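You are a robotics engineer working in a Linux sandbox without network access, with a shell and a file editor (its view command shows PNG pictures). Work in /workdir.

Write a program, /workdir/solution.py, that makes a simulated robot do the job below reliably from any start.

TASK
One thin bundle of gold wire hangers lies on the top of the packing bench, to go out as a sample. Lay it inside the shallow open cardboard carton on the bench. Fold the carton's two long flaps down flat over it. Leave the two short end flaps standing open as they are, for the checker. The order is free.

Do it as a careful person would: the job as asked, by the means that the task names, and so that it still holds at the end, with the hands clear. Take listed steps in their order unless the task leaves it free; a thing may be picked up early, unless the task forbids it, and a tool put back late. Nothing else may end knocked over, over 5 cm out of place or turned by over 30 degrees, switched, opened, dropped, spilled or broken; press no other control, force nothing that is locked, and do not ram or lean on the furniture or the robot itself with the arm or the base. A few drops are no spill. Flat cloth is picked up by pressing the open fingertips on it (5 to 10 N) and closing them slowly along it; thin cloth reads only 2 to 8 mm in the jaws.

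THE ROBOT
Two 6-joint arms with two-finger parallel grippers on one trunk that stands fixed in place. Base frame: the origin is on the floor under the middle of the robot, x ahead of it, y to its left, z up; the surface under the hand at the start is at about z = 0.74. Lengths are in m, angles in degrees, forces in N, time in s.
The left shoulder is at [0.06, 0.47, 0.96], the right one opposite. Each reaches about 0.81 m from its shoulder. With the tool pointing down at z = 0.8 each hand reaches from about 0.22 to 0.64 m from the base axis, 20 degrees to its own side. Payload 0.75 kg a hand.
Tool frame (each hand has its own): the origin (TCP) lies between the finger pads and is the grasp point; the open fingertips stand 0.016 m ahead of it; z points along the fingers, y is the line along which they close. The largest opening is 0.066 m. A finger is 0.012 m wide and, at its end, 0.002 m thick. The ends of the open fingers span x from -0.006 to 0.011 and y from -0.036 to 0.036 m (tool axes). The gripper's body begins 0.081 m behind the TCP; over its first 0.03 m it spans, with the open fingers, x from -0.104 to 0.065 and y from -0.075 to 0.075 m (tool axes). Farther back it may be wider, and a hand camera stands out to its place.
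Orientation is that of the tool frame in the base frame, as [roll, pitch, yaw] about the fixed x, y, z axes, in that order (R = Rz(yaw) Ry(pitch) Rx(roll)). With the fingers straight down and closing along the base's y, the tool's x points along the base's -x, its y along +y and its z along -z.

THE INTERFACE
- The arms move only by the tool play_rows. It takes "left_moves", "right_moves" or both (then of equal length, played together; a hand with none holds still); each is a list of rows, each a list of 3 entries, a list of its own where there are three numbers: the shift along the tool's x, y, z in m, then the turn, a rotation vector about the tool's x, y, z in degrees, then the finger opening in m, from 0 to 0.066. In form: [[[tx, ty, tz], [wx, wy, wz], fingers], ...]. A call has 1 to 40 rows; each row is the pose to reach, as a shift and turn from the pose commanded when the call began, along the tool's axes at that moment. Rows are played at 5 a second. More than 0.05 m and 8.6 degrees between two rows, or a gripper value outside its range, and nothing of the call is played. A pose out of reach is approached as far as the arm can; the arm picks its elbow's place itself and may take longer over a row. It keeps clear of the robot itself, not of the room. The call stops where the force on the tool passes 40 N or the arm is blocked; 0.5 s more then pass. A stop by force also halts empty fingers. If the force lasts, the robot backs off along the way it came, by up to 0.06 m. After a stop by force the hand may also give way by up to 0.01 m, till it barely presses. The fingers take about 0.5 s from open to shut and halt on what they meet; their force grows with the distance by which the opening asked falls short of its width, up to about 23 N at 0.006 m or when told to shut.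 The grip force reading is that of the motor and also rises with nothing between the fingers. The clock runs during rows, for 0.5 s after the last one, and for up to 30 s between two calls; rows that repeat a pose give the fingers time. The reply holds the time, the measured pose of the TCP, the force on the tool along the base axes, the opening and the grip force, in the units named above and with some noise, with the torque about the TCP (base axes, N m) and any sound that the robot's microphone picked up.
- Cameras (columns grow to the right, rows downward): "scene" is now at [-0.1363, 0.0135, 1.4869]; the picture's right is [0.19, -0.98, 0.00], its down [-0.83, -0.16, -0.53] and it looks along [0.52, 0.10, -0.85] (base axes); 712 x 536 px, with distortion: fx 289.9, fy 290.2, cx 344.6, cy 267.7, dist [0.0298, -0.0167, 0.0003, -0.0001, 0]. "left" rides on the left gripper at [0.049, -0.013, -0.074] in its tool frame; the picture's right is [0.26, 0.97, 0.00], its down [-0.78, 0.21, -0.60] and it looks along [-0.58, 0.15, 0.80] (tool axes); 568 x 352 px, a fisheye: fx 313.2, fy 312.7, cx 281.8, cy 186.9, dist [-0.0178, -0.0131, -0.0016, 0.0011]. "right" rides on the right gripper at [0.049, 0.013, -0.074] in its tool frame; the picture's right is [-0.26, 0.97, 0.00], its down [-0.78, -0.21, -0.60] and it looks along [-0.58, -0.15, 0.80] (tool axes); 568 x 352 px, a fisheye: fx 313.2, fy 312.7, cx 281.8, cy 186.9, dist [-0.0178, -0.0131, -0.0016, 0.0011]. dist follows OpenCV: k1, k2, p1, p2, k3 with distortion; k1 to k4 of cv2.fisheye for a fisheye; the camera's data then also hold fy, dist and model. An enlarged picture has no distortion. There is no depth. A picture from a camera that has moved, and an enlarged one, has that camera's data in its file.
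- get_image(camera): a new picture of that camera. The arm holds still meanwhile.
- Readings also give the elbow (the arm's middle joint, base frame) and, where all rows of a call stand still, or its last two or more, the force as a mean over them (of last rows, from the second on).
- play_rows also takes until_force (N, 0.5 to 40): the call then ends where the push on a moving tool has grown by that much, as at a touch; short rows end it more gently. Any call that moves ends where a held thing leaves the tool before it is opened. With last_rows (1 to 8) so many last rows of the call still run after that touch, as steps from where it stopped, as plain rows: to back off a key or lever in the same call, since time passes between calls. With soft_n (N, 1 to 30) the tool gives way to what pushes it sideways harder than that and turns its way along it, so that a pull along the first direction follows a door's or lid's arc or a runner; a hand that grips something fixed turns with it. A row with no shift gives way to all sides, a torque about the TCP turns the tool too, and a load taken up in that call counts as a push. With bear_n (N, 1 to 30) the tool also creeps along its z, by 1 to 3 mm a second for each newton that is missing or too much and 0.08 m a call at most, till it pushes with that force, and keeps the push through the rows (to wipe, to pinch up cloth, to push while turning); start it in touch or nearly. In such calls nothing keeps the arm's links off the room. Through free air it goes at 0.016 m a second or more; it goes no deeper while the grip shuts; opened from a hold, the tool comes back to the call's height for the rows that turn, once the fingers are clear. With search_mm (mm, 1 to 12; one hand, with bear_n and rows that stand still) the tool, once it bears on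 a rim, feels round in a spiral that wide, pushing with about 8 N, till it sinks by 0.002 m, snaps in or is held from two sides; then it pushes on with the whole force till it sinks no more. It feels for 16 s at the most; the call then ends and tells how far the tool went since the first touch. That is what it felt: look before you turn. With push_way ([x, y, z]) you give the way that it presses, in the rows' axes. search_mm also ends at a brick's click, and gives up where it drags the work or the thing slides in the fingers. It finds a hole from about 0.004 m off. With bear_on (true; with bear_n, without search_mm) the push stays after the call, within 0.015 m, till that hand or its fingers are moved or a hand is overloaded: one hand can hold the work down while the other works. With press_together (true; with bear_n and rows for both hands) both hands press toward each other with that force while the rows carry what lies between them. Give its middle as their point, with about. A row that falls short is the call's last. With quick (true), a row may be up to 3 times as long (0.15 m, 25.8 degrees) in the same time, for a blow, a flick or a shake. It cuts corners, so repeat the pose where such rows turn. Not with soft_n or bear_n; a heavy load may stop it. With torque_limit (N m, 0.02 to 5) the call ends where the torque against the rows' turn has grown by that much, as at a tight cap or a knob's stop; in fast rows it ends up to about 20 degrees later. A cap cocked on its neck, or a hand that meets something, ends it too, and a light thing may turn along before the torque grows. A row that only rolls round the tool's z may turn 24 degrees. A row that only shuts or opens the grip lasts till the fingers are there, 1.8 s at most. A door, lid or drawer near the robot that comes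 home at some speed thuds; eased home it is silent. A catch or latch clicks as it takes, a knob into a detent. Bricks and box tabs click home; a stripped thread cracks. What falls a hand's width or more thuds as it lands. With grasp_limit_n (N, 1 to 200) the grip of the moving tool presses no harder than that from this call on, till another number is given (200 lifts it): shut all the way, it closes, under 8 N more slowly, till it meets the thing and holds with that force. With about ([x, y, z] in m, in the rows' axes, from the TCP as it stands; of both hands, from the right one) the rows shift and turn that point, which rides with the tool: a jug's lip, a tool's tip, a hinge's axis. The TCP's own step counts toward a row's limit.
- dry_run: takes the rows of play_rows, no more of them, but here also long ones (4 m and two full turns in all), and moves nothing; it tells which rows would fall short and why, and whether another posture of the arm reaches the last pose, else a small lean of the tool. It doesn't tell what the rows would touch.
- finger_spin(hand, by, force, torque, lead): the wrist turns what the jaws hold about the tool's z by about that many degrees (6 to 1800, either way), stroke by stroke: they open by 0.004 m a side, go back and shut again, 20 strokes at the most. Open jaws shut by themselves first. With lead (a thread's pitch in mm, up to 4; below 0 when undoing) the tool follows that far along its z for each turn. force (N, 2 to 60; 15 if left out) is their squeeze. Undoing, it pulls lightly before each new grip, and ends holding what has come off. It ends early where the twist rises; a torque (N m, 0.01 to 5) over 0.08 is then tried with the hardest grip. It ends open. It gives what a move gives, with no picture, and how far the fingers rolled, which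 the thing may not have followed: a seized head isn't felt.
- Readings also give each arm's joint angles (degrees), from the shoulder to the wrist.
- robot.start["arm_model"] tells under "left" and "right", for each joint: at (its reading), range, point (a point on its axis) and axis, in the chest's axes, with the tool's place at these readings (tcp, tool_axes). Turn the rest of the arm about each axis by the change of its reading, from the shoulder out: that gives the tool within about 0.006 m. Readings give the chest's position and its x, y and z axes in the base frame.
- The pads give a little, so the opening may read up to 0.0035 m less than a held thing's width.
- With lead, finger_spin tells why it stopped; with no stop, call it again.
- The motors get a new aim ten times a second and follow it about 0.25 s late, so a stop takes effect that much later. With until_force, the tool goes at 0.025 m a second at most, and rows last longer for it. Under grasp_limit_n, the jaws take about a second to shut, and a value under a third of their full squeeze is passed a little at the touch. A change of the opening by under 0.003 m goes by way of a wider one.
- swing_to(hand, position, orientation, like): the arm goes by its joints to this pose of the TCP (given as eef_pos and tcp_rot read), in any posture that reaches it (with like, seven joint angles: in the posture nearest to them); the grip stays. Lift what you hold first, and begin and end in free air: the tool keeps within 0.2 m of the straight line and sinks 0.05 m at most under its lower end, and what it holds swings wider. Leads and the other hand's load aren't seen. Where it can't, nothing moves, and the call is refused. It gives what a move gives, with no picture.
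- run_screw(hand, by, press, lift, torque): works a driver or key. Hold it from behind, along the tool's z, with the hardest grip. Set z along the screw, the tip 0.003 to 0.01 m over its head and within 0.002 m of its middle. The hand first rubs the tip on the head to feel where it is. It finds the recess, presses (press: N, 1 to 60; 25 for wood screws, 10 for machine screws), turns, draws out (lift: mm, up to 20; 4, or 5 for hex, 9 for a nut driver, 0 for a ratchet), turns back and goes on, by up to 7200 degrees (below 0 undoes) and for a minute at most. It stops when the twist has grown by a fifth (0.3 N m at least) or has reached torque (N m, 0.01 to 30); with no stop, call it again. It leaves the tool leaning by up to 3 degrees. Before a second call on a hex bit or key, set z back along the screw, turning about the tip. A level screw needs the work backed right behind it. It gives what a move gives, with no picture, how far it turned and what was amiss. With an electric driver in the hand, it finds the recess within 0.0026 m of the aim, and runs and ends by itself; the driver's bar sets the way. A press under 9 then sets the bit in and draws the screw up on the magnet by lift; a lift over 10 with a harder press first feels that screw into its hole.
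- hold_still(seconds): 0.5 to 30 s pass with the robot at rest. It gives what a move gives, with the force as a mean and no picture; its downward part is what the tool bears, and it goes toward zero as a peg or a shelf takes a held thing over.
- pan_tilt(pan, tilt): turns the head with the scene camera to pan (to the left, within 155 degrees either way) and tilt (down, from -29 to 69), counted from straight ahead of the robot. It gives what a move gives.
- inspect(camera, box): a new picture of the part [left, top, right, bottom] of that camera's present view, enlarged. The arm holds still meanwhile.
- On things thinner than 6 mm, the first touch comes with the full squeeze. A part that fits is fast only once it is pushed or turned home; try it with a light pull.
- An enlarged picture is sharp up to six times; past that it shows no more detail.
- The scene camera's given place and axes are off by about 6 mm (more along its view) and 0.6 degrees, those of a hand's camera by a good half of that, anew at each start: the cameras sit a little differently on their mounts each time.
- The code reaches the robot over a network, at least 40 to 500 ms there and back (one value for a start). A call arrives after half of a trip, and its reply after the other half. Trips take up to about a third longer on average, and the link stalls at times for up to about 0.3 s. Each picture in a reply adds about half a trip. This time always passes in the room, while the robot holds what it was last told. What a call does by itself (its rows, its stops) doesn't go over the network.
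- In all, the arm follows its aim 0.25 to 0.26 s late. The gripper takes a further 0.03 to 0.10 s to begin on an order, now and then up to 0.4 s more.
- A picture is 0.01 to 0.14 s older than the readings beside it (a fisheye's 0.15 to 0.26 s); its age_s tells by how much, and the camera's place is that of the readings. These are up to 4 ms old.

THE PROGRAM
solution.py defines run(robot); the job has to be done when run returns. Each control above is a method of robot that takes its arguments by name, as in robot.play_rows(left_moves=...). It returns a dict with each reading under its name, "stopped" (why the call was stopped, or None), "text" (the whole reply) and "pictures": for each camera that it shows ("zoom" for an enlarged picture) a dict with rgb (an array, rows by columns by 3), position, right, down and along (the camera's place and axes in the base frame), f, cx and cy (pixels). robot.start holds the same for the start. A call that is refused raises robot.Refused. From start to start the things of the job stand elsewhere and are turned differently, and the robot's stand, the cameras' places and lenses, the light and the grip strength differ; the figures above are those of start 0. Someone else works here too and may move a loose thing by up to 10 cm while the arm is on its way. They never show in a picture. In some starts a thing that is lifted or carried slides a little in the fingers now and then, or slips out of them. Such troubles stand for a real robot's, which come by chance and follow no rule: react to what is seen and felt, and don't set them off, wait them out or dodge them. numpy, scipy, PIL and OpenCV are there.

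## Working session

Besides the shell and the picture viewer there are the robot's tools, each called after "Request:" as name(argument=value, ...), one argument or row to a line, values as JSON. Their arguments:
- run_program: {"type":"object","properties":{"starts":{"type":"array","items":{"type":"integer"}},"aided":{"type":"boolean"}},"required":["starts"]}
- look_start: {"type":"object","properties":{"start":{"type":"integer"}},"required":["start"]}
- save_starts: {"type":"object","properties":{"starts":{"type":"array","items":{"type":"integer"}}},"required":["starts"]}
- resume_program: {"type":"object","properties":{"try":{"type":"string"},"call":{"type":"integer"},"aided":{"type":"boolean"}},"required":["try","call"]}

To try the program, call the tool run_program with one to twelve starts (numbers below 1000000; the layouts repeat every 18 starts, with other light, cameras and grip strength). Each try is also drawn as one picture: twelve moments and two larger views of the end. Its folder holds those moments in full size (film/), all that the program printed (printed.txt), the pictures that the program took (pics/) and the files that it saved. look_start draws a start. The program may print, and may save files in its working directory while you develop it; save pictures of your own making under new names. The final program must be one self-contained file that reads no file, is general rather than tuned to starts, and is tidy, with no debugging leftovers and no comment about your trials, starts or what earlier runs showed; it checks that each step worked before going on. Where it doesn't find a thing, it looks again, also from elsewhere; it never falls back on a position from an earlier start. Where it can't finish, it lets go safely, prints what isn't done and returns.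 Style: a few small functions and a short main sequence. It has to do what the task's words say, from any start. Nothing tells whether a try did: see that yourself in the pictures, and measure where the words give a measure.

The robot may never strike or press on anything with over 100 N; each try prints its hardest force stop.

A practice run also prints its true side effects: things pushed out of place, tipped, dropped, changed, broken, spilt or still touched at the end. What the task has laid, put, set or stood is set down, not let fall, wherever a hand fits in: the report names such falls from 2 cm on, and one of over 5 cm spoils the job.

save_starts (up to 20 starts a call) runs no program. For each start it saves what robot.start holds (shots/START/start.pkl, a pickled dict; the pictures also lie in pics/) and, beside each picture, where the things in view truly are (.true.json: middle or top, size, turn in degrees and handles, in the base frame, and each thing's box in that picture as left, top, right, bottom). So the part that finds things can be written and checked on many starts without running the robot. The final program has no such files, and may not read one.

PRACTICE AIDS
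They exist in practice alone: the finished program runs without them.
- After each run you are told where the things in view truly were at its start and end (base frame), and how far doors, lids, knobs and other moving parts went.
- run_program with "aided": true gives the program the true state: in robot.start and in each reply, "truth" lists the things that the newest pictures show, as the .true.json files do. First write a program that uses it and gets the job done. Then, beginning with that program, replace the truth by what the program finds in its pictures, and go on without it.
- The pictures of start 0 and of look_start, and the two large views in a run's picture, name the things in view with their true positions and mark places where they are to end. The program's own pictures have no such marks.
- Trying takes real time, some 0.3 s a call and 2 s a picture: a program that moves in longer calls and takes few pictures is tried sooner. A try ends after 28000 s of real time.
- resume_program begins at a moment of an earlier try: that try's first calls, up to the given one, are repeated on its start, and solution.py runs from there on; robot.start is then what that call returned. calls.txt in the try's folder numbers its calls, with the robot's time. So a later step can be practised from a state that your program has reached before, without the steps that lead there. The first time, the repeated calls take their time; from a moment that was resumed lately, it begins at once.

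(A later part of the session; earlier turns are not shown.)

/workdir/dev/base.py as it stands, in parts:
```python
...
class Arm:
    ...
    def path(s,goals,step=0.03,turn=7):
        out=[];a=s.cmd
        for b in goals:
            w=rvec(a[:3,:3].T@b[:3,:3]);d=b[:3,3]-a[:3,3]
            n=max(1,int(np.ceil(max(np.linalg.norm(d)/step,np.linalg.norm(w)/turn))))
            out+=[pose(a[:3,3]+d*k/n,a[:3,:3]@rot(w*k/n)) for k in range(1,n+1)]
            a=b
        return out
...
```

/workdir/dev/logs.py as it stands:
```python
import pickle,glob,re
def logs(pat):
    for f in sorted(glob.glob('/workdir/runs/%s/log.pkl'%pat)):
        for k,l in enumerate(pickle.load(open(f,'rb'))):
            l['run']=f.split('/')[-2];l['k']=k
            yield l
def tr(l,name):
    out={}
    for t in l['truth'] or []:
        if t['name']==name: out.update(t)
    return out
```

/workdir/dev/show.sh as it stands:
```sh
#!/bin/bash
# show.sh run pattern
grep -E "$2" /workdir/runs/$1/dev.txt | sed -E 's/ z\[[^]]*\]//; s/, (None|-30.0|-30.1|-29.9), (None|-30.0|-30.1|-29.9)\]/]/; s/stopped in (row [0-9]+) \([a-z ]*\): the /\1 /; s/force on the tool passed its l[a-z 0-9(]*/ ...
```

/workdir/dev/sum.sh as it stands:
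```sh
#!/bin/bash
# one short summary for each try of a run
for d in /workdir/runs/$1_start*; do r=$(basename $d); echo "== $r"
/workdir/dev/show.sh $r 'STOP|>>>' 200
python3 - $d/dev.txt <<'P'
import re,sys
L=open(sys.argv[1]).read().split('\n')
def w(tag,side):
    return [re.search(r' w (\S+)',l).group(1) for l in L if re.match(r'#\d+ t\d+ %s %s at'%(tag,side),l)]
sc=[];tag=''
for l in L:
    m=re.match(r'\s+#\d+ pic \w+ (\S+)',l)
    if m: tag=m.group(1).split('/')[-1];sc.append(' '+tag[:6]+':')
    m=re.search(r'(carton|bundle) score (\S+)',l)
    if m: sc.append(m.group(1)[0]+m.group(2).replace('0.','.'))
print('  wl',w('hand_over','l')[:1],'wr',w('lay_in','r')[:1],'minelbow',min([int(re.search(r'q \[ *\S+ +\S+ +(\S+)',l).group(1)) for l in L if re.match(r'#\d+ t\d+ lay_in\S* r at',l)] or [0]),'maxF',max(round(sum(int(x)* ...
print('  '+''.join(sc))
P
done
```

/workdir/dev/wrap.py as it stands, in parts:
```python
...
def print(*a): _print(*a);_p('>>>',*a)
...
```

```bash
cd /workdir; dev/sum.sh 017
```

```text
== 017_start54
>>> Done: the bundle lies in the carton under the two folded long flaps.
  wl ['0.0079/33.3'] wr ['0.0074/32.9'] minelbow 88 maxF 32
   find: find:c.79 is_lai:c.80b.01b.00 find: find:b.73 home_i:b.63 home_i:b.62 look_a:b.62 look_a:b.63 home_i:b.32 home_i:b.31 look_a:b.64 lay_in:c.67b.66 lay_in:c.71b.62 lay_in:c.67b.61 lay_in:c.69b.56 is_lai:c.80b.29b.16 fold:c.80 fold:c.80 fold:c.67 fold:c.67 fold:c.62 fold:c.67
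== 017_start56
#46 t92 hand_over/let_go l at [0.3181, 0.0538, 1.0276] err [-9 -11 -52] [5.5 3.5 -1.6] F [-2 3 -3] w 0.0395/0.0 q [50 18 74 20 77 149] STOP row 4 force
#47 t94 hand_over/let_go l at [0.3214, 0.0557, 1.0295] err [-6 -9 -50] [4.9 3.7 -1.3] F [3 -19 -25] w 0.0395/0.1 q [50 18 74 21 77 148] STOP short 
#48 t95 hand_over/let_go l at [0.3223, 0.0564, 1.0301] err [-5 -8 -50] [4.8 3.6 -1.2] F [-3 2 -5] w 0.0395/0.1 q [50 18 74 21 77 148] STOP row 2 force
#50 t98 hand_over/let_go/park l at [0.3264, 0.0722, 1.0391] err [26 -378 -41] [-8.2 25.1 96.6] F [-11 13 -7] w 0.0656/0.0 q [48 16 76 22 79 143] STOP row 3 force
>>> Setback: a long flap does not lie flat
>>> Setback: a long flap does not lie flat
>>> Setback: a long flap does not lie flat
>>> Not done: the long flaps do not both lie flat (a long flap does not lie flat).
  wl ['0.0084/28.8'] wr ['0.0081/29.2'] minelbow 81 maxF 32
   find: find:c.80 is_lai:c.81b-.00b.02 find: find:b.63 home_i:b.64 look_a:b.52 look_a:b.53 home_i:b.37 home_i:b.32 look_a:b.48 lay_in:c.69b.56 lay_in:c.76b.58 lay_in:c.67b.53 lay_in:c.72b.30 is_lai:c.79b.03b.15 fold:c.79 fold:c.81 fold:c.71 fold:c.71 fold:c.66 fold:c.72 fold:c.72 fold:c.66 fold:c.72 fold:c.71 fold:c.66 fold:c.72
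== 017_start57
>>> Done: the bundle lies in the carton under the two folded long flaps.
  wl ['0.0075/32.9'] wr ['0.0073/32.9'] minelbow 42 maxF 30
   find: find:c.77 is_lai:c.77b.01b.01 find: find:b.67 home_i:b.60 home_i:b.63 home_i:b.62 look_a:b.55 look_a:b.49 home_i:b.37 look_a:b.50 lay_in:c.64b.61 lay_in:c.69b.58 lay_in:c.66b.56 lay_in:c.66b.51 is_lai:c.78b.02b.30 fold:c.78 fold:c.79 fold:c.67 fold:c.68 fold:c.60 fold:c.67
== 017_start60
#28 t62 pick_up l at [0.3873, 0.5264, 0.9989] err [0 0 -12] [-1.8 0.9 -0.1] F [4 1 5] w 0.0002/18.8 q [-26 -4 111 28 77 84] STOP row 10 held thing left the tool; the commanded 
>>> Setback: the bundle slipped out of the left hand
>>> Done: the bundle lies in the carton under the two folded long flaps.
  wl ['0.0081/27.6'] wr ['0.0071/28.5'] minelbow 75 maxF 27
   find: find:c.79 is_lai:c.80b.01b-.00 find: find:b.61 home_i:b.62 home_i:b.64 find: find:c.80 is_lai:c.80b.02b-.00 find: find:b.63 home_i:b.59 home_i:b.64 look_a:b.52 look_a:b.61 home_i:b.36 home_i:b.33 look_a:b.56 lay_in:c.68b.63 lay_in:c.71b.67 lay_in:c.68b.63 lay_in:c.70b.35 is_lai:c.80b.18b.03 fold:c.80 fold:c.80 fold:c.71 fold:c.71 fold:c.62 fold:c.72
== 017_start61
>>> Setback: the bundle does not lie on the floor of the carton
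>>> Setback: a long flap does not lie flat
>>> Setback: a long flap does not lie flat
>>> Setback: a long flap does not lie flat
>>> Not done: the long flaps do not both lie flat (a long flap does not lie flat).
  wl ['0.0082/27.8'] wr ['0.008/28.1'] minelbow 65 maxF 32
   find: find:c.78 is_lai:c.78b.01b.00 find: find:b.71 home_i:b.67 look_a:b.65 look_a:b.62 home_i:b.33 home_i:b.34 home_i:b.34 look_a:b.63 lay_in:c.64b.67 lay_in:c.67b.66 lay_in:c.65b.64 lay_in:c.71b.45 is_lai:c.78b.33b.44 find: find:c.79 is_lai:c.79b.16b.34 fold:c.80 fold:c.80 fold:c.67 fold:c.67 fold:c.58 fold:c.56 fold:c.56 fold:c.51 fold:c.57 fold:c.56 fold:c.49 fold:c.57
== 017_start62
>>> Done: the bundle lies in the carton under the two folded long flaps.
  wl ['0.0074/33.4'] wr ['0.0075/32.5'] minelbow 81 maxF 30
   find: find:c.82 is_lai:c.83b-.00b.01 find: find:b.69 home_i:b.63 home_i:b.65 home_i:b.65 look_a:b.58 look_a:b.54 home_i:b.36 home_i:b.33 look_a:b.58 lay_in:c.76b.66 lay_in:c.77b.65 lay_in:c.71b.64 lay_in:c.71b.34 is_lai:c.83b.02b.17 fold:c.83 fold:c.82 fold:c.73 fold:c.73 fold:c.64 fold:c.73
== 017_start67
>>> Done: the bundle lies in the carton under the two folded long flaps.
  wl ['0.008/33.1'] wr ['0.0075/33.4'] minelbow 81 maxF 28
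   find: find:c.78 is_lai:c.80b.01b.00 find: find:b.73 home_i:b.64 look_a:b.66 look_a:b.60 home_i:b.33 home_i:b.32 look_a:b.61 lay_in:c.71b.61 lay_in:c.71b.64 lay_in:c.64b.62 lay_in:c.68b.30 is_lai:c.80b.17b.03 fold:c.80 fold:c.79 fold:c.72 fold:c.72 fold:c.64 fold:c.73
== 017_start68
>>> Done: the bundle lies in the carton under the two folded long flaps.
  wl ['0.0077/33.1'] wr ['0.0074/33.3'] minelbow 77 maxF 31
   find: find:c.83 is_lai:c.84b.01b.01 find: find:b.55 home_i:b.61 home_i:b.63 look_a:b.53 look_a:b.57 home_i:b.33 home_i:b.29 look_a:b.58 lay_in:c.73b.65 lay_in:c.79b.67 lay_in:c.72b.67 lay_in:c.70b.41 is_lai:c.84b.03b.16 fold:c.84 fold:c.85 fold:c.73 fold:c.73 fold:c.66 fold:c.74
== 017_start69
>>> Setback: a long flap does not lie flat
>>> Setback: a long flap does not lie flat
>>> Setback: a long flap does not lie flat
>>> Not done: the long flaps do not both lie flat (a long flap does not lie flat).
  wl ['0.0081/27.9'] wr ['0.0079/28.1'] minelbow 72 maxF 35
   find: find:c.74 is_lai:c.74b.00b.01 find: find:b.72 home_i:b.62 home_i:b.65 look_a:b.66 look_a:b.65 home_i:b.37 home_i:b.34 home_i:b.23 look_a:b.58 lay_in:c.61b.64 lay_in:c.66b.66 lay_in:c.63b.67 lay_in:c.64b.64 is_lai:c.73b.15b.28 fold:c.73 fold:c.74 fold:c.48 fold:c.73 fold:c.74 fold:c.48 fold:c.73 fold:c.74 fold:c.48
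== 017_start71
>>> Done: the bundle lies in the carton under the two folded long flaps.
  wl ['0.0088/20.1'] wr ['0.0075/20.1'] minelbow 63 maxF 35
   find: find:c.79 is_lai:c.81b.00b.01 find: find:b.65 home_i:b.61 home_i:b.64 home_i:b.64 look_a:b.52 look_a:b.62 home_i:b.35 home_i:b.32 look_a:b.55 lay_in:c.65b.59 lay_in:c.72b.63 lay_in:c.67b.64 lay_in:c.70b.62 is_lai:c.79b.02b.32 fold:c.79 fold:c.80 fold:c.71 fold:c.71 fold:c.60 fold:c.70
```

```bash
cd /workdir; dev/show.sh 017_start60 '' 200 | sed -n '/^#2[67] /,/^#45 /p' | grep -v touch_down; python - <<'E'
import sys;sys.path.insert(0,'dev')
from logs import *
for l in logs('017_start60'):
    if l['cam'] in('scene','left'): print(l['n'],l['cam'],[(t['name'],t.get('centre'),t.get('yaw')) for t in l['truth'] if t['name'] in('sponge','marker pen','marker')])
E
ls runs/017_start60/film
```

```text
#26 t57 pick_up/clasp/grip l at [0.3854, 0.519, 0.7583] err [-2 -7 -3] [-1.6 0.3 -0.3] F [0 2 4] w 0.007/27.8 q [-25 26 127 48 38 51] | B [0.373, 0.501, 0.754] -90.0 tilt 0 C [0.429, -0.059] 112.0 fl 
#27 t59 pick_up l at [0.3814, 0.5201, 0.7959] err [-6 -6 -15] [-1.6 1.3 -0.9] F [4 1 -19] w 0.0084/28.0 q [-25 19 128 41 44 59] 
#28 t62 pick_up l at [0.3873, 0.5264, 0.9989] err [0 0 -12] [-1.8 0.9 -0.1] F [4 1 5] w 0.0002/18.8 q [-26 -4 111 28 77 84] STOP row 10 held thing left the tool; the commanded 
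>>> Setback: the bundle slipped out of the left hand
#31 t66 retreat/let_go/grip l at [0.3869, 0.5265, 0.9981] err [0 0 -1] [-0. 0.1 -0. ] F [4 2 2] w 0.0402/0.1 q [-26 -4 111 28 77 84] | B [0.423, 0.517, 0.759] -80.0 tilt 4 C [0.429, -0.059] 112.0 fl [
#32 t68 retreat/let_go l at [0.3769, 0.556, 1.0525] err [1 0 -9] [-0.8 1.1 0.2] F [1 -1 -8] w 0.0402/0.0 q [-31 -4 101 27 90 85] 
#33 t72 retreat/let_go/park l at [0.3021, 0.4491, 1.0761] err [2 -1 -4] [0.3 0.8 0.8] F [10 1 6] w 0.0659/0.1 q [5 -21 108 0 94 6] 
 #35 pic scene find B [0.423, 0.517, 0.759] -80.0 tilt 4 C [0.429, -0.059] 112.0 fl [-10.0, -20.0]
 #36 pic zoom find B [0.423, 0.517, 0.759] -80.0 tilt 4 C [0.429, -0.059] 112.0 fl [-10.0, -20.0]
 fit carton score 0.80 state [0.434 -0.076 0.83 -0.664 -1.1 -68.459 -17.367 -16.737 -34.289 -30.202] d [-6.2 1.6 5.4 -0.3 -0.3 -0.3]
 #37 pic zoom is_laid B [0.423, 0.517, 0.759] -80.0 tilt 4 C [0.429, -0.059] 112.0 fl [-10.0, -20.0]
 track carton score 0.80 state [0.434 -0.076 0.83 -0.728 -1.126 -68.476 -17.208 -16.372 -33.828 -30.3 ] d [0.2 -0.1 0.1 -0.1 -0. -0. ]
 track bundle score 0.02 state [0.425 -0.079 0.772 0.069 -0.964 -68.013] d [-8.8 -1.4 -2.3 0.8 0.2 0.5]
 track bundle score -0.00 state [0.432 -0.076 0.774 0.537 1.137 111.367] d [-1.5 1. -0.4 -0.2 0. -0.2]
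 #39 pic scene pick_up/find B [0.423, 0.517, 0.759] -80.0 tilt 4 C [0.429, -0.059] 112.0 fl [-10.0, -20.0]
 #40 pic zoom pick_up/find B [0.423, 0.517, 0.759] -80.0 tilt 4 C [0.429, -0.059] 112.0 fl [-10.0, -20.0]
 fit bundle score 0.63 state [0.432 0.503 0.759 -2.387 -2.022 -79.262] d [-6.5 -10.4 8.4 -0.6 0.8 0.5]
#41 t104 pick_up l at [0.4309, 0.5286, 0.9611] err [-1 -1 4] [0.3 -0.3 -0.6] F [2 0 6] w 0.0659/0.0 q [-22 3 109 28 67 92] 
#42 t106 pick_up l at [0.4322, 0.5287, 0.8183] err [0 -1 4] [0.3 -0.4 0.2] F [3 2 6] w 0.0549/0.1 q [-22 19 119 38 44 75] 
 #44 pic left pick_up/home_in B [0.423, 0.517, 0.759] -80.0 tilt 4 C [0.429, -0.059] 112.0 fl [-10.0, -20.0]
 fit bundle score 0.59 state [0.427 0.509 0.768 -4.744 -4.702 -78.389] d [-4.8 5.5 9.5 -2.4 -2.7 0.9]
#45 t110 pick_up/home_in l at [0.4286, 0.5384, 0.8197] err [-2 -3 0] [0.2 -0.1 0.2] F [-10 -7 2] w 0.0549/0.1 q [-25 21 117 38 50 76] 
4 scene [('marker pen', [0.41, 0.305, 0.749], -35.0), ('sponge', [0.53, 0.485, 0.756], None)]
8 scene [('marker pen', [0.41, 0.305, 0.749], -35.0), ('sponge', [0.53, 0.485, 0.756], None)]
13 left [('sponge', [0.53, 0.485, 0.756], None), ('marker pen', [0.41, 0.305, 0.749], -35.0)]
16 left [('sponge', [0.53, 0.485, 0.756], None), ('marker pen', [0.41, 0.305, 0.749], -35.0)]
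35 scene [('marker pen', [0.41, 0.305, 0.749], -35.0), ('sponge', [0.608, 0.438, 0.756], None)]
39 scene [('marker pen', [0.41, 0.305, 0.749], -35.0), ('sponge', [0.608, 0.438, 0.756], None)]
44 left [('sponge', [0.608, 0.438, 0.756], None), ('marker pen', [0.41, 0.305, 0.749], -35.0)]
47 left [('sponge', [0.608, 0.438, 0.756], None), ('marker pen', [0.41, 0.305, 0.749], -35.0)]
00_0s.png
01_14s.png
02_42s.png
03_59s.png
04_74s.png
05_104s.png
06_124s.png
07_159s.png
08_189s.png
09_222s.png
10_281s.png
11_330s.png
```

View /workdir/runs/017_start60/film.png

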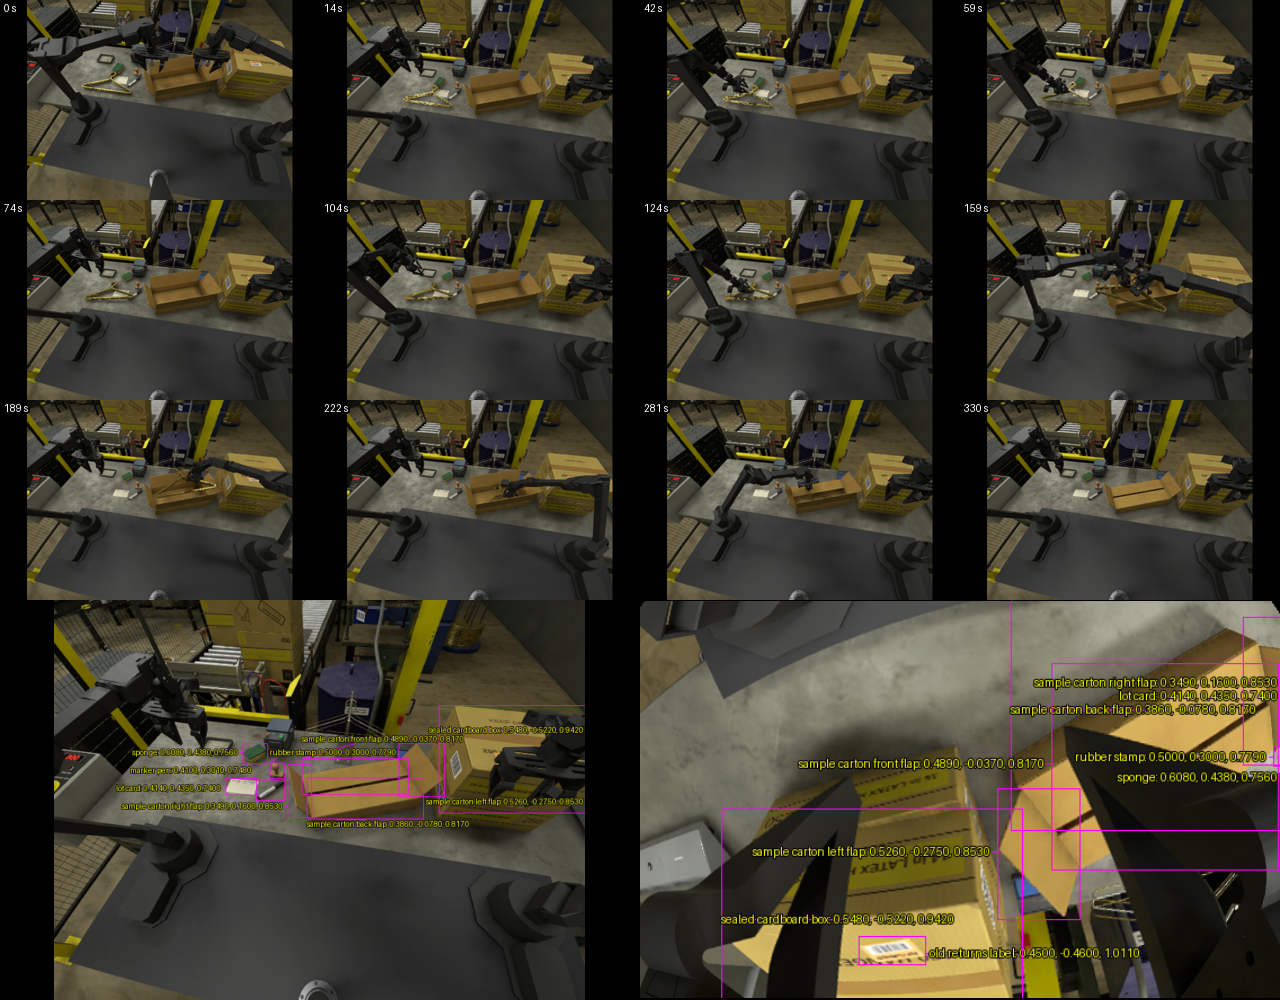

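```bash
cd /workdir; dev/show.sh 017_start56 '' 200 | sed -n '/hand_over\/clasp/,/lay_in r at/p' | head -12;  dev/show.sh 017_start56 '' 215 | grep -A22 'fold/grip l' | sed -n '1,19p'; echo; dev/show.sh 017_start69 '' 215 | grep -B3 -A19 'fold/grip' | sed -n '1,24p'
```

```text
#44 t88 hand_over/clasp/grip r at [0.3078, -0.0157, 0.9914] err [-2 -2 4] [0.3 0.1 -0.7] F [-4 -6 0] w 0.0073/29.0 q [67 21 77 -15 66 11] | B [0.313, 0.023, 0.997] -101.0 tilt 6 C [0.404, -0.043] 106.
#45 t90 hand_over/let_go/grip l at [0.3228, 0.0357, 1.0106] err [1 2 -7] [1.3 0. -0.3] F [-8 8 -11] w 0.0395/0.1 q [51 18 79 21 68 148] | B [0.309, 0.023, 0.988] -99.0 tilt 20 C [0.404, -0.043] 106.0 
#46 t92 hand_over/let_go l at [0.3181, 0.0538, 1.0276] err [-9 -11 -52] [5.5 3.5 -1.6] F [-2 3 -3] w 0.0395/0.0 q [50 18 74 20 77 149] STOP row 4 force
#47 t94 hand_over/let_go l at [0.3214, 0.0557, 1.0295] err [-6 -9 -50] [4.9 3.7 -1.3] F [3 -19 -25] w 0.0395/0.1 q [50 18 74 21 77 148] STOP short 
#48 t95 hand_over/let_go l at [0.3223, 0.0564, 1.0301] err [-5 -8 -50] [4.8 3.6 -1.2] F [-3 2 -5] w 0.0395/0.1 q [50 18 74 21 77 148] STOP row 2 force
#49 t97 hand_over/let_go l at [0.3234, 0.0574, 1.0315] err [-4 -7 -48] [4.8 3.7 -1.1] F [3 -16 -25] w 0.0395/0.0 q [49 18 74 21 78 148] 
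#50 t98 hand_over/let_go/park l at [0.3264, 0.0722, 1.0391] err [26 -378 -41] [-8.2 25.1 96.6] F [-11 13 -7] w 0.0656/0.0 q [48 16 76 22 79 143] STOP row 3 force
#51 t105 hand_over/let_go/park l at [0.3025, 0.4453, 1.0746] err [3 -5 -5] [-0.6 0.8 0.3] F [12 -3 6] w 0.0656/0.1 q [5 -21 109 1 93 6] 
 #53 pic zoom lay_in/look_at_held B [0.315, 0.031, 1.006] -101.0 tilt 20 C [0.404, -0.043] 106.0 fl [-10.0, -20.0]
 track bundle score 0.48 state [0.311 0.041 1.008 16.19 -6.866 -102.716] d [-1.9 21. 10. 1.2 4.2 -2.7]
#54 t110 lay_in r at [0.436, -0.0737, 0.9892] err [-1 -2 0] [1.8 -0.3 -1.5] F [-6 -5 -12] w 0.0081/29.2 q [42 20 81 16 52 -49] | B [0.425, -0.039, 0.987] -74.0 tilt 18 C [0.404, -0.043] 106.0 fl [-10.
#76 t178 fold/grip l at [0.3008, 0.4464, 1.0753] err [1 -4 -5] [-0.8 0.2 0.4] F [4 -2 3] w 0.0/22.0 q [5 -22 109 1 93 5] | B [0.408, -0.042, 0.761] -75.0 tilt 0 C [0.404, -0.043] 106.0 fl [-10.0, -37.9]
#77 t182 fold l at [0.55, 0.1575, 1.0216] err [0 -1 -2] [-0.3 0.4 0.2] F [-20 13 -7] w 0.0/22.0 q [32 30 58 0 69 48] | B [0.408, -0.042, 0.761] -75.0 tilt 0 C [0.404, -0.043] 106.0 fl [-10.0, -37.9]
 #78 pic zoom fold B [0.408, -0.042, 0.761] -75.0 tilt 0 C [0.404, -0.043] 106.0 fl [-10.0, -37.9]
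 track carton score 0.81 state [0.408 -0.032 0.809 0.666 -0.157 105.749 -10.392 -32.615 -30.138 -33.593] d [0.6 -0.4 -1.1 0.1 -0. 0. ]
#79 t188 fold l at [0.5528, 0.1534, 0.9516] err [2 -4 3] [-0.6 -0.2 0.4] F [-8 6 1] w 0.0/21.8 q [33 37 56 0 70 49] | B [0.408, -0.042, 0.761] -75.0 tilt 0 C [0.404, -0.043] 106.0 fl [-10.0, -37.9]
#80 t190 fold l at [0.5519, 0.1531, 0.8711] err [0 -4 -1] [-0.2 0.3 0.4] F [-22 15 -2] w 0.0/21.8 q [33 46 55 0 69 49] | B [0.408, -0.042, 0.761] -75.0 tilt 0 C [0.404, -0.043] 106.0 fl [-10.0, -37.9]
#81 t192 fold l at [0.4892, 0.1317, 0.875] err [4 -4 -10] [0. 0.2 0.1] F [14 -11 1] w 0.0/21.7 q [38 44 56 0 79 54] | B [0.408, -0.042, 0.761] -75.0 tilt 0 C [0.404, -0.043] 106.0 fl [-10.0, -2.5]
#82 t194 fold l at [0.4439, 0.1065, 0.8666] err [3 -2 -19] [1.3 1.3 0.1] F [20 -19 -1] w 0.0/22.1 q [44 42 63 0 77 59] | B [0.408, -0.042, 0.761] -75.0 tilt 0 C [0.404, -0.043] 106.0 fl [-10.0, 45.2]
#83 t195 fold l at [0.4237, 0.0853, 0.8567] err [3 -3 -9] [0.6 0.5 0.1] F [14 -12 2] w 0.0/21.8 q [47 42 65 0 74 62] | B [0.408, -0.042, 0.761] -75.0 tilt 0 C [0.404, -0.043] 106.0 fl [-10.0, 70.4]
#84 t196 fold l at [0.4218, 0.0725, 0.8389] err [2 -1 1] [0.1 0.2 0.2] F [-14 17 2] w 0.0/21.9 q [48 45 64 0 72 64] | B [0.408, -0.042, 0.761] -75.0 tilt 0 C [0.404, -0.043] 106.0 fl [-10.0, 88.8]
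#85 t197 fold/lower l at [0.4229, 0.0701, 0.8376] err [3 -4 6] [-0.3 -0.2 0.2] F [-9 12 8] w 0.0/21.8 q [48 45 63 0 72 64] | B [0.408, -0.042, 0.761] -75.0 tilt 0 C [0.404, -0.043] 106.0 fl [-10.0, 90.0]
#86 t198 fold/lower l at [0.4234, 0.069, 0.8374] err [4 -5 11] [-0.5 -0.4 0.2] F [-8 11 12] w 0.0/21.5 q [48 45 63 0 71 64] | B [0.408, -0.042, 0.761] -75.0 tilt 0 C [0.404, -0.043] 106.0 fl [-10.0, 90.1]
#87 t200 fold/lower l at [0.4243, 0.0682, 0.8373] err [5 -6 17] [-0.8 -0.6 0.1] F [-6 9 19] w 0.0/21.6 q [48 45 63 0 71 64] | B [0.408, -0.043, 0.761] -75.0 tilt 0 C [0.404, -0.044] 106.0 fl [-10.0, 90.2]
#88 t202 fold/park l at [0.4198, 0.0713, 0.9844] err [2 -5 -15] [0.9 0.9 0.2] F [-7 9 -8] w 0.0/22.3 q [48 42 41 0 99 64] | B [0.408, -0.043, 0.761] -75.0 tilt 0 C [0.404, -0.044] 106.0 fl [-10.0, 90.0]
#89 t206 fold/park l at [0.3052, 0.4448, 1.0751] err [5 -5 -5] [-0.5 0.4 0. ] F [12 -3 5] w 0.066/0.0 q [5 -21 108 0 93 5] | B [0.408, -0.043, 0.761] -75.0 tilt 0 C [0.404, -0.044] 106.0 fl [-10.0, 90.0]
 #90 pic zoom fold B [0.408, -0.043, 0.761] -75.0 tilt 0 C [0.404, -0.044] 106.0 fl [-10.0, 90.0]
 track carton score 0.71 state [0.408 -0.033 0.811 0.532 -0.107 105.613 -11.184 90.085 -30.257 -32.38 ] d [0.5 -1.9 0.3 -0. 0. -0.1]
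 #91 pic zoom fold B [0.408, -0.043, 0.761] -75.0 tilt 0 C [0.404, -0.044] 106.0 fl [-10.0, 90.0]
 track carton score 0.71 state [0.408 -0.034 0.811 0.468 -0.122 105.598 -11.604 89.468 -30.631 -31.783] d [-0.1 -0.4 0.3 -0.1 -0. -0. ]

 track bundle score 0.28 state [0.478 -0.118 0.768 -0.768 -0.07 -66.695] d [-0.6 3.4 -0.3 -0.3 0.3 -0.4]
 #79 pic zoom fold B [0.481, -0.116, 0.761] -66.0 tilt 0 C [0.482, -0.12] -66.0 fl [-10.1, -20.0]
 track carton score 0.73 state [0.479 -0.121 0.824 0.549 0.322 113.747 -24.301 -7.68 -30.024 -33.808] d [8.9 2.4 0.1 0. -0. 0.5]
#80 t173 fold/grip r at [0.201, -0.3286, 1.1193] err [1 1 -1] [-0.1 -0.1 0.2] F [6 4 4] w 0.0002/20.5 q [45 -29 106 0 103 45] | B [0.481, -0.116, 0.761] -66.0 tilt 0 C [0.482, -0.12] -66.0 fl [-10.1, -20.0]
#81 t177 fold r at [0.562, -0.1008, 1.031] err [-3 -1 2] [-0.1 0.4 -0.1] F [-22 -17 -10] w 0.0002/20.0 q [36 38 44 0 70 13] | B [0.481, -0.116, 0.761] -66.0 tilt 0 C [0.482, -0.12] -66.0 fl [-10.1, -20.0]
 #82 pic zoom fold B [0.481, -0.116, 0.761] -66.0 tilt 0 C [0.482, -0.12] -66.0 fl [-10.1, -20.0]
 track carton score 0.74 state [0.48 -0.121 0.824 0.56 0.347 113.687 -24.191 -7.889 -30.088 -33.832] d [0.4 -0.1 -0.2 0. 0. -0.1]
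#83 t183 fold r at [0.5853, -0.0856, 0.9632] err [-1 -1 2] [-0.3 0.6 -0.1] F [-24 -17 -4] w 0.0002/20.0 q [36 46 42 0 64 12] | B [0.481, -0.116, 0.761] -66.0 tilt 0 C [0.482, -0.12] -66.0 fl [-10.1, -20.0]
#84 t185 fold r at [0.6016, -0.0754, 0.9005] err [1 -1 5] [-0. 0.3 -0.2] F [-14 -10 2] w 0.0002/20.5 q [36 53 41 0 58 12] | B [0.481, -0.116, 0.761] -66.0 tilt 0 C [0.482, -0.12] -66.0 fl [-26.4, -20.0]
#85 t186 fold r at [0.5824, -0.0782, 0.8725] err [-1 -1 -24] [-1.5 2. -0.1] F [27 21 -1] w 0.0002/19.9 q [37 50 50 0 53 13] | B [0.481, -0.116, 0.761] -66.0 tilt 0 C [0.482, -0.12] -66.0 fl [-30.3, -20.0]
#86 t188 fold r at [0.5409, -0.0955, 0.877] err [1 0 -21] [-0.8 1.2 -0.1] F [23 18 -3] w 0.0002/20.4 q [38 45 56 0 61 14] | B [0.481, -0.116, 0.761] -66.0 tilt 0 C [0.482, -0.12] -66.0 fl [-30.3, -20.0]
#87 t189 fold r at [0.52, -0.1055, 0.8676] err [2 -1 -11] [-0.4 0.7 -0.1] F [16 11 -2] w 0.0002/20.4 q [38 45 57 0 66 15] | B [0.481, -0.116, 0.761] -66.0 tilt 0 C [0.482, -0.12] -66.0 fl [-30.3, -20.0]
#88 t190 fold r at [0.5148, -0.1065, 0.8553] err [1 0 4] [0.2 -0.3 -0.1] F [-16 -13 0] w 0.0002/20.7 q [39 46 57 0 67 15] | B [0.481, -0.116, 0.761] -66.0 tilt 0 C [0.482, -0.12] -66.0 fl [-30.3, -20.0]
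#89 t191 fold/lower r at [0.5146, -0.1068, 0.8507] err [0 -1 5] [-0.1 0.1 -0.1] F [-7 -7 3] w 0.0002/20.8 q [39 47 57 0 67 15] | B [0.481, -0.116, 0.761] -66.0 tilt 0 C [0.482, -0.12] -66.0 fl [-30.3, -20.0]
#90 t192 fold/lower r at [0.516, -0.1056, 0.8458] err [2 1 7] [0.2 -0.3 -0.1] F [1 1 5] w 0.0002/20.2 q [39 48 57 0 66 15] | B [0.481, -0.116, 0.761] -66.0 tilt 0 C [0.482, -0.12] -66.0 fl [-30.3, -20.0]
#91 t193 fold/lower r at [0.5169, -0.1049, 0.8413] err [3 1 8] [0.2 -0.3 -0.1] F [4 4 6] w 0.0002/20.5 q [39 48 57 0 65 15] | B [0.481, -0.116, 0.761] -66.0 tilt 0 C [0.482, -0.12] -66.0 fl [-30.3, -20.0]
#92 t194 fold/lower r at [0.5168, -0.1048, 0.8342] err [3 1 7] [0.2 -0.3 -0.1] F [2 1 5] w 0.0002/20.4 q [39 48 58 0 65 15] | B [0.481, -0.116, 0.761] -66.0 tilt 0 C [0.482, -0.12] -66.0 fl [-30.3, -20.0]
#93 t196 fold/lower r at [0.5166, -0.1048, 0.8291] err [2 1 8] [0.2 -0.3 -0.1] F [5 3 5] w 0.0002/20.8 q [39 49 58 0 64 15] | B [0.481, -0.116, 0.761] -66.0 tilt 0 C [0.482, -0.12] -66.0 fl [-30.3, -20.0]
#94 t197 fold/lower r at [0.5168, -0.1047, 0.8225] err [3 2 7] [0.2 -0.3 -0.1] F [3 2 5] w 0.0002/20.6 q [39 49 58 0 63 15] | B [0.481, -0.116, 0.761] -66.0 tilt 0 C [0.482, -0.12] -66.0 fl [-30.3, -20.0]
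#95 t198 fold/lower r at [0.5171, -0.1046, 0.8171] err [3 2 8] [0.2 -0.3 -0.1] F [4 3 6] w 0.0002/20.7 q [39 50 58 0 62 15] | B [0.481, -0.116, 0.761] -66.0 tilt 0 C [0.482, -0.12] -66.0 fl [-30.3, -20.0]
#96 t199 fold/lower r at [0.517, -0.1042, 0.8113] err [3 2 8] [0.2 -0.3 -0.1] F [4 4 5] w 0.0002/20.1 q [39 50 58 0 62 15] | B [0.481, -0.116, 0.761] -66.0 tilt 0 C [0.482, -0.12] -66.0 fl [-30.3, -20.0]
#97 t201 fold/park r at [0.5009, -0.1162, 0.9764] err [1 1 -22] [-1.5 1.9 0. ] F [-1 0 -8] w 0.0002/20.3 q [39 42 42 0 89 15] | B [0.481, -0.116, 0.761] -66.0 tilt 0 C [0.482, -0.12] -66.0 fl [-30.3, -20.0]
#98 t205 fold/park r at [0.2036, -0.3283, 1.1199] err [4 2 0] [0.2 -0.1 0.2] F [8 6 7] w 0.066/0.0 q [44 -29 106 0 103 44] | B [0.481, -0.116, 0.761] -66.0 tilt 0 C [0.482, -0.12] -66.0 fl [-30.3, -20.0]
--
```

```bash
cd /workdir; dev/show.sh 017_start61 '' 215 | sed -n '/lay_in r at/,/fold\/grip/p' | tail -n +14 | grep -v ' pic scene'; dev/show.sh 017_start61 '' 215 | grep -A14 'fold/grip' | sed -n '17,34p'
```

```text
 #60 pic zoom lay_in B [0.515, -0.076, 0.848] -69.0 tilt 17 C [0.5, -0.078] -71.0 fl [-12.8, -20.0]
 track carton score 0.71 state [0.506 -0.072 0.81 -0.441 -0.029 -70.331 -9.122 -23.16 -31.766 -30.243] d [-0.3 0. 0.6 0. -0.1 -0.1]
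 track bundle score 0.45 state [0.508 -0.069 0.854 14.089 -2.001 -67.811] d [-2.6 -0.9 -1.3 -1.1 -2. 2.1]
#61 t151 lay_in r at [0.5315, -0.1222, 0.8285] err [-4 2 -2] [-0.8 -1. 2.1] F [2 1 0] w 0.0086/27.5 q [26 40 90 74 35 -116] | B [0.515, -0.076, 0.817] -69.0 tilt 19 C [0.502, -0.077] -70.0 fl [-23.0, -20.0]
#62 t153 lay_in r at [0.5209, -0.1296, 0.8133] err [-2 1 -6] [-0.6 -0.4 1.1] F [7 2 -1] w 0.0084/27.8 q [26 40 93 80 34 -121] | B [0.505, -0.083, 0.802] -71.0 tilt 18 C [0.502, -0.077] -71.0 fl [-23.1, -27.4]
#63 t154 lay_in r at [0.518, -0.1304, 0.7976] err [-3 -1 -6] [-0.8 -0.3 0.9] F [-16 -7 1] w 0.0074/28.3 q [26 42 92 76 34 -117] | B [0.504, -0.084, 0.787] -72.0 tilt 12 C [0.5, -0.078] -71.0 fl [-23.1, -33.7]
#64 t156 lay_in r at [0.5175, -0.1271, 0.7795] err [-5 0 -5] [-0.7 -0.6 1.3] F [-20 -10 2] w 0.0069/28.0 q [26 46 86 66 38 -104] | B [0.504, -0.081, 0.769] -73.0 tilt 3 C [0.499, -0.078] -71.0 fl [-23.1, -33.7]
#65 t157 lay_in/lower r at [0.517, -0.1268, 0.776] err [-6 0 -2] [-0.6 -0.1 1.1] F [-17 -8 6] w 0.0069/28.0 q [26 47 86 66 38 -104] | B [0.504, -0.081, 0.766] -74.0 tilt 2 C [0.499, -0.078] -71.0 fl [-23.1, -33.7]
#66 t159 lay_in/lower r at [0.5191, -0.1254, 0.7743] err [-3 1 2] [-0.1 0. 0.7] F [-19 -12 10] w 0.0069/27.7 q [26 47 86 67 38 -104] | B [0.506, -0.079, 0.764] -74.0 tilt 2 C [0.501, -0.077] -72.0 fl [-23.1, -33.7]
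#67 t160 lay_in/lower r at [0.5208, -0.1245, 0.774] err [-2 2 8] [0.4 0.3 0.1] F [-20 -12 15] w 0.0069/28.6 q [25 47 85 68 38 -104] | B [0.507, -0.078, 0.764] -74.0 tilt 1 C [0.502, -0.076] -72.0 fl [-23.1, -33.7]
#68 t161 lay_in/lower r at [0.522, -0.1236, 0.774] err [-1 3 14] [0.9 0.6 -0.4] F [-20 -13 22] w 0.0067/27.9 q [25 48 85 68 38 -104] | B [0.509, -0.077, 0.764] -74.0 tilt 1 C [0.504, -0.075] -72.0 fl [-23.1, -33.6]
#69 t163 lay_in/let_go/grip r at [0.5247, -0.1235, 0.7711] err [2 3 11] [1. 0.1 -0.8] F [-11 -6 10] w 0.04/0.2 q [25 48 85 69 38 -105] | B [0.509, -0.077, 0.761] -74.0 tilt 0 C [0.504, -0.075] -72.0 fl [-23.1, -33.5
#70 t165 lay_in/let_go r at [0.5112, -0.1729, 0.7961] err [-2 2 -14] [-0.2 1.3 -0.1] F [15 6 -12] w 0.0398/0.1 q [21 41 93 66 41 -106] | B [0.501, -0.088, 0.761] -76.0 tilt 0 C [0.497, -0.086] -74.0 fl [-23.1, -33.5
#71 t168 lay_in/let_go/park r at [0.5118, -0.1742, 0.9792] err [-1 1 -21] [-0.5 1.9 0.1] F [0 0 -7] w 0.0398/0.1 q [20 23 84 46 57 -77] | B [0.501, -0.088, 0.761] -76.0 tilt 0 C [0.497, -0.086] -74.0 fl [-23.1, -33.
#72 t172 lay_in/let_go/park r at [0.1996, -0.3302, 1.1157] err [0 0 -4] [-0.2 0.3 0.1] F [2 0 -8] w 0.0657/0.0 q [45 -29 107 0 103 45] | B [0.501, -0.088, 0.761] -76.0 tilt 0 C [0.497, -0.086] -74.0 fl [-23.1, -33.5
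 #73 pic zoom is_laid B [0.501, -0.088, 0.761] -76.0 tilt 0 C [0.497, -0.086] -74.0 fl [-23.1, -33.5]
 track carton score 0.78 state [0.502 -0.08 0.81 -0.332 0.114 -73.338 -18.143 -19.221 -33.67 -29.974] d [-3.8 -8. 0.4 -0. 0. -3. ]
 track bundle score 0.33 state [0.504 -0.082 0.756 -0.72 0.619 -75.433] d [2.8 -1.8 1.8 -0.4 0.5 -2.1]
 track bundle score 0.44 state [0.507 -0.145 0.757 39.95 -29.444 109.505] d [5. -65.2 3.2 39.6 -29.3 2.8]
>>> Setback: the bundle does not lie on the floor of the carton
 #78 pic zoom find B [0.501, -0.088, 0.761] -76.0 tilt 0 C [0.497, -0.086] -74.0 fl [-23.1, -33.5]
 fit carton score 0.79 state [0.502 -0.08 0.809 0.696 0.052 106.518 -11.912 -19.673 -29.985 -32.949] d [-1.1 0.5 -1.5 0.2 0.1 -0.3]
 #79 pic zoom is_laid B [0.501, -0.088, 0.761] -76.0 tilt 0 C [0.497, -0.086] -74.0 fl [-23.1, -33.5]
 track carton score 0.79 state [0.502 -0.08 0.809 0.714 0.084 106.491 -12.079 -20.061 -30.04 -33.076] d [0.4 -0.1 -0.4 0. 0. -0. ]
 track bundle score 0.16 state [0.515 -0.098 0.77 7.569 -48.122 108.786] d [13.3 -17. 17.4 6.9 -48.2 2.3]
 track bundle score 0.34 state [0.505 -0.082 0.755 -0.765 0.306 -75.727] d [2.9 -1.2 2.3 -0.1 0.4 -2.2]
 #80 pic zoom fold B [0.501, -0.088, 0.761] -76.0 tilt 0 C [0.497, -0.086] -74.0 fl [-23.1, -33.5]
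 track carton score 0.80 state [0.502 -0.08 0.809 0.771 0.046 106.546 -12.424 -19.759 -30.017 -33.109] d [0.1 0. -0. 0.1 -0. 0. ]
#81 t213 fold/grip l at [0.2993, 0.4513, 1.0808] err [-1 1 1] [-0.9 -0.1 0.1] F [0 2 -1] w 0.0/21.4 q [4 -22 109 1 94 4] | B [0.501, -0.088, 0.761] -76.0 tilt 0 C [0.497, -0.086] -74.0 fl [-23.1, -33.5]
#97 t254 fold/grip r at [0.1976, -0.3309, 1.1213] err [-2 -1 1] [0.4 -0.3 0.1] F [1 2 3] w 0.0004/21.9 q [45 -30 106 0 103 45] | B [0.493, -0.094, 0.761] -72.0 tilt 0 C [0.488, -0.092] -70.0 fl [90.0, -33.5]
#98 t257 fold r at [0.3404, -0.1468, 1.0277] err [-1 -5 0] [-0. -0. -0.3] F [-12 -14 -5] w 0.0004/21.7 q [49 14 78 0 88 29] | B [0.493, -0.094, 0.761] -72.0 tilt 0 C [0.488, -0.092] -70.0 fl [90.0, -33.5]
 #99 pic zoom fold B [0.493, -0.094, 0.761] -72.0 tilt 0 C [0.488, -0.092] -70.0 fl [90.0, -33.5]
 track carton score 0.58 state [0.493 -0.086 0.81 0.499 -0.027 110.006 -12.393 90.903 -30.219 -31.554] d [-0.3 0.1 0.4 -0. -0. 0.1]
#100 t264 fold r at [0.343, -0.1406, 0.958] err [2 1 6] [0.6 -0.6 -0. ] F [2 2 6] w 0.0004/21.4 q [49 16 88 0 75 29] | B [0.493, -0.094, 0.761] -72.0 tilt 0 C [0.488, -0.092] -70.0 fl [90.0, -33.5]
#101 t266 fold r at [0.3402, -0.138, 0.8911] err [0 4 7] [0.7 -0.5 0.4] F [2 2 6] w 0.0004/22.1 q [50 20 95 0 64 29] | B [0.512, -0.087, 0.761] -74.0 tilt 0 C [0.507, -0.085] -71.0 fl [89.9, -55.2]
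#102 t267 fold r at [0.3794, -0.124, 0.8895] err [-2 3 2] [0.2 -0.2 -0. ] F [-12 -14 -1] w 0.0004/22.2 q [47 27 84 0 68 27] | B [0.512, -0.087, 0.761] -74.0 tilt 0 C [0.508, -0.085] -71.0 fl [89.9, -57.3]
#103 t269 fold r at [0.4261, -0.1082, 0.8887] err [-2 2 2] [0.2 -0.2 -0. ] F [-16 -16 -2] w 0.0004/22.2 q [45 36 69 0 74 25] | B [0.512, -0.087, 0.761] -74.0 tilt 0 C [0.508, -0.085] -71.0 fl [89.9, -57.3]
#104 t270 fold r at [0.4495, -0.0998, 0.8697] err [-2 2 3] [0.2 -0.2 -0. ] F [-17 -16 -2] w 0.0004/21.7 q [44 42 62 0 76 24] | B [0.512, -0.087, 0.761] -74.0 tilt 0 C [0.508, -0.085] -71.0 fl [89.9, -57.3]
#105 t272 fold r at [0.4556, -0.0985, 0.8426] err [0 1 4] [-0.2 0.2 -0. ] F [-19 -15 1] w 0.0004/21.2 q [43 46 61 0 74 23] | B [0.512, -0.087, 0.761] -74.0 tilt 0 C [0.508, -0.085] -71.0 fl [89.9, -57.3]
#106 t273 fold/lower r at [0.4583, -0.0963, 0.8394] err [2 3 7] [0.4 -0.4 -0. ] F [-1 1 5] w 0.0004/22.0 q [43 46 61 0 73 23] | B [0.512, -0.087, 0.761] -74.0 tilt 0 C [0.508, -0.085] -71.0 fl [89.9, -57.3]
#107 t274 fold/lower r at [0.4584, -0.0961, 0.8341] err [2 4 8] [0.5 -0.6 -0. ] F [3 2 5] w 0.0004/22.2 q [43 46 61 0 72 23] | B [0.512, -0.087, 0.761] -74.0 tilt 0 C [0.508, -0.085] -71.0 fl [89.9, -57.3]
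#108 t275 fold/lower r at [0.458, -0.0964, 0.8278] err [2 3 7] [0.4 -0.5 -0. ] F [3 4 5] w 0.0004/21.4 q [43 47 62 0 71 23] | B [0.512, -0.087, 0.761] -74.0 tilt 0 C [0.508, -0.085] -71.0 fl [89.9, -57.3]
#109 t277 fold/lower r at [0.458, -0.0969, 0.8219] err [2 3 8] [0.5 -0.6 -0. ] F [3 4 6] w 0.0004/21.5 q [43 47 62 0 70 23] | B [0.512, -0.087, 0.761] -74.0 tilt 0 C [0.508, -0.085] -71.0 fl [89.9, -57.3]
#110 t278 fold/lower r at [0.4574, -0.0974, 0.8147] err [1 2 6] [0.5 -0.5 -0. ] F [4 3 5] w 0.0004/21.8 q [43 47 63 0 69 23] | B [0.512, -0.087, 0.761] -74.0 tilt 0 C [0.508, -0.085] -71.0 fl [89.9, -57.3]
--
#120 t303 fold/grip r at [0.1992, -0.3285, 1.1169] err [-1 2 -3] [-0. 0. 0.1] F [5 4 3] w 0.0/22.2 q [45 -29 106 0 103 45] | B [0.512, -0.087, 0.761] -74.0 tilt 0 C [0.508, -0.085] -71.0 fl [89.9, -57.3]
#121 t306 fold r at [0.3597, -0.1352, 1.0312] err [-1 -4 3] [0.2 -0.2 -0.3] F [-12 -14 -8] w 0.0/22.0 q [48 18 71 0 90 30] | B [0.512, -0.087, 0.761] -74.0 tilt 0 C [0.508, -0.085] -71.0 fl [89.9, -57.3]
```

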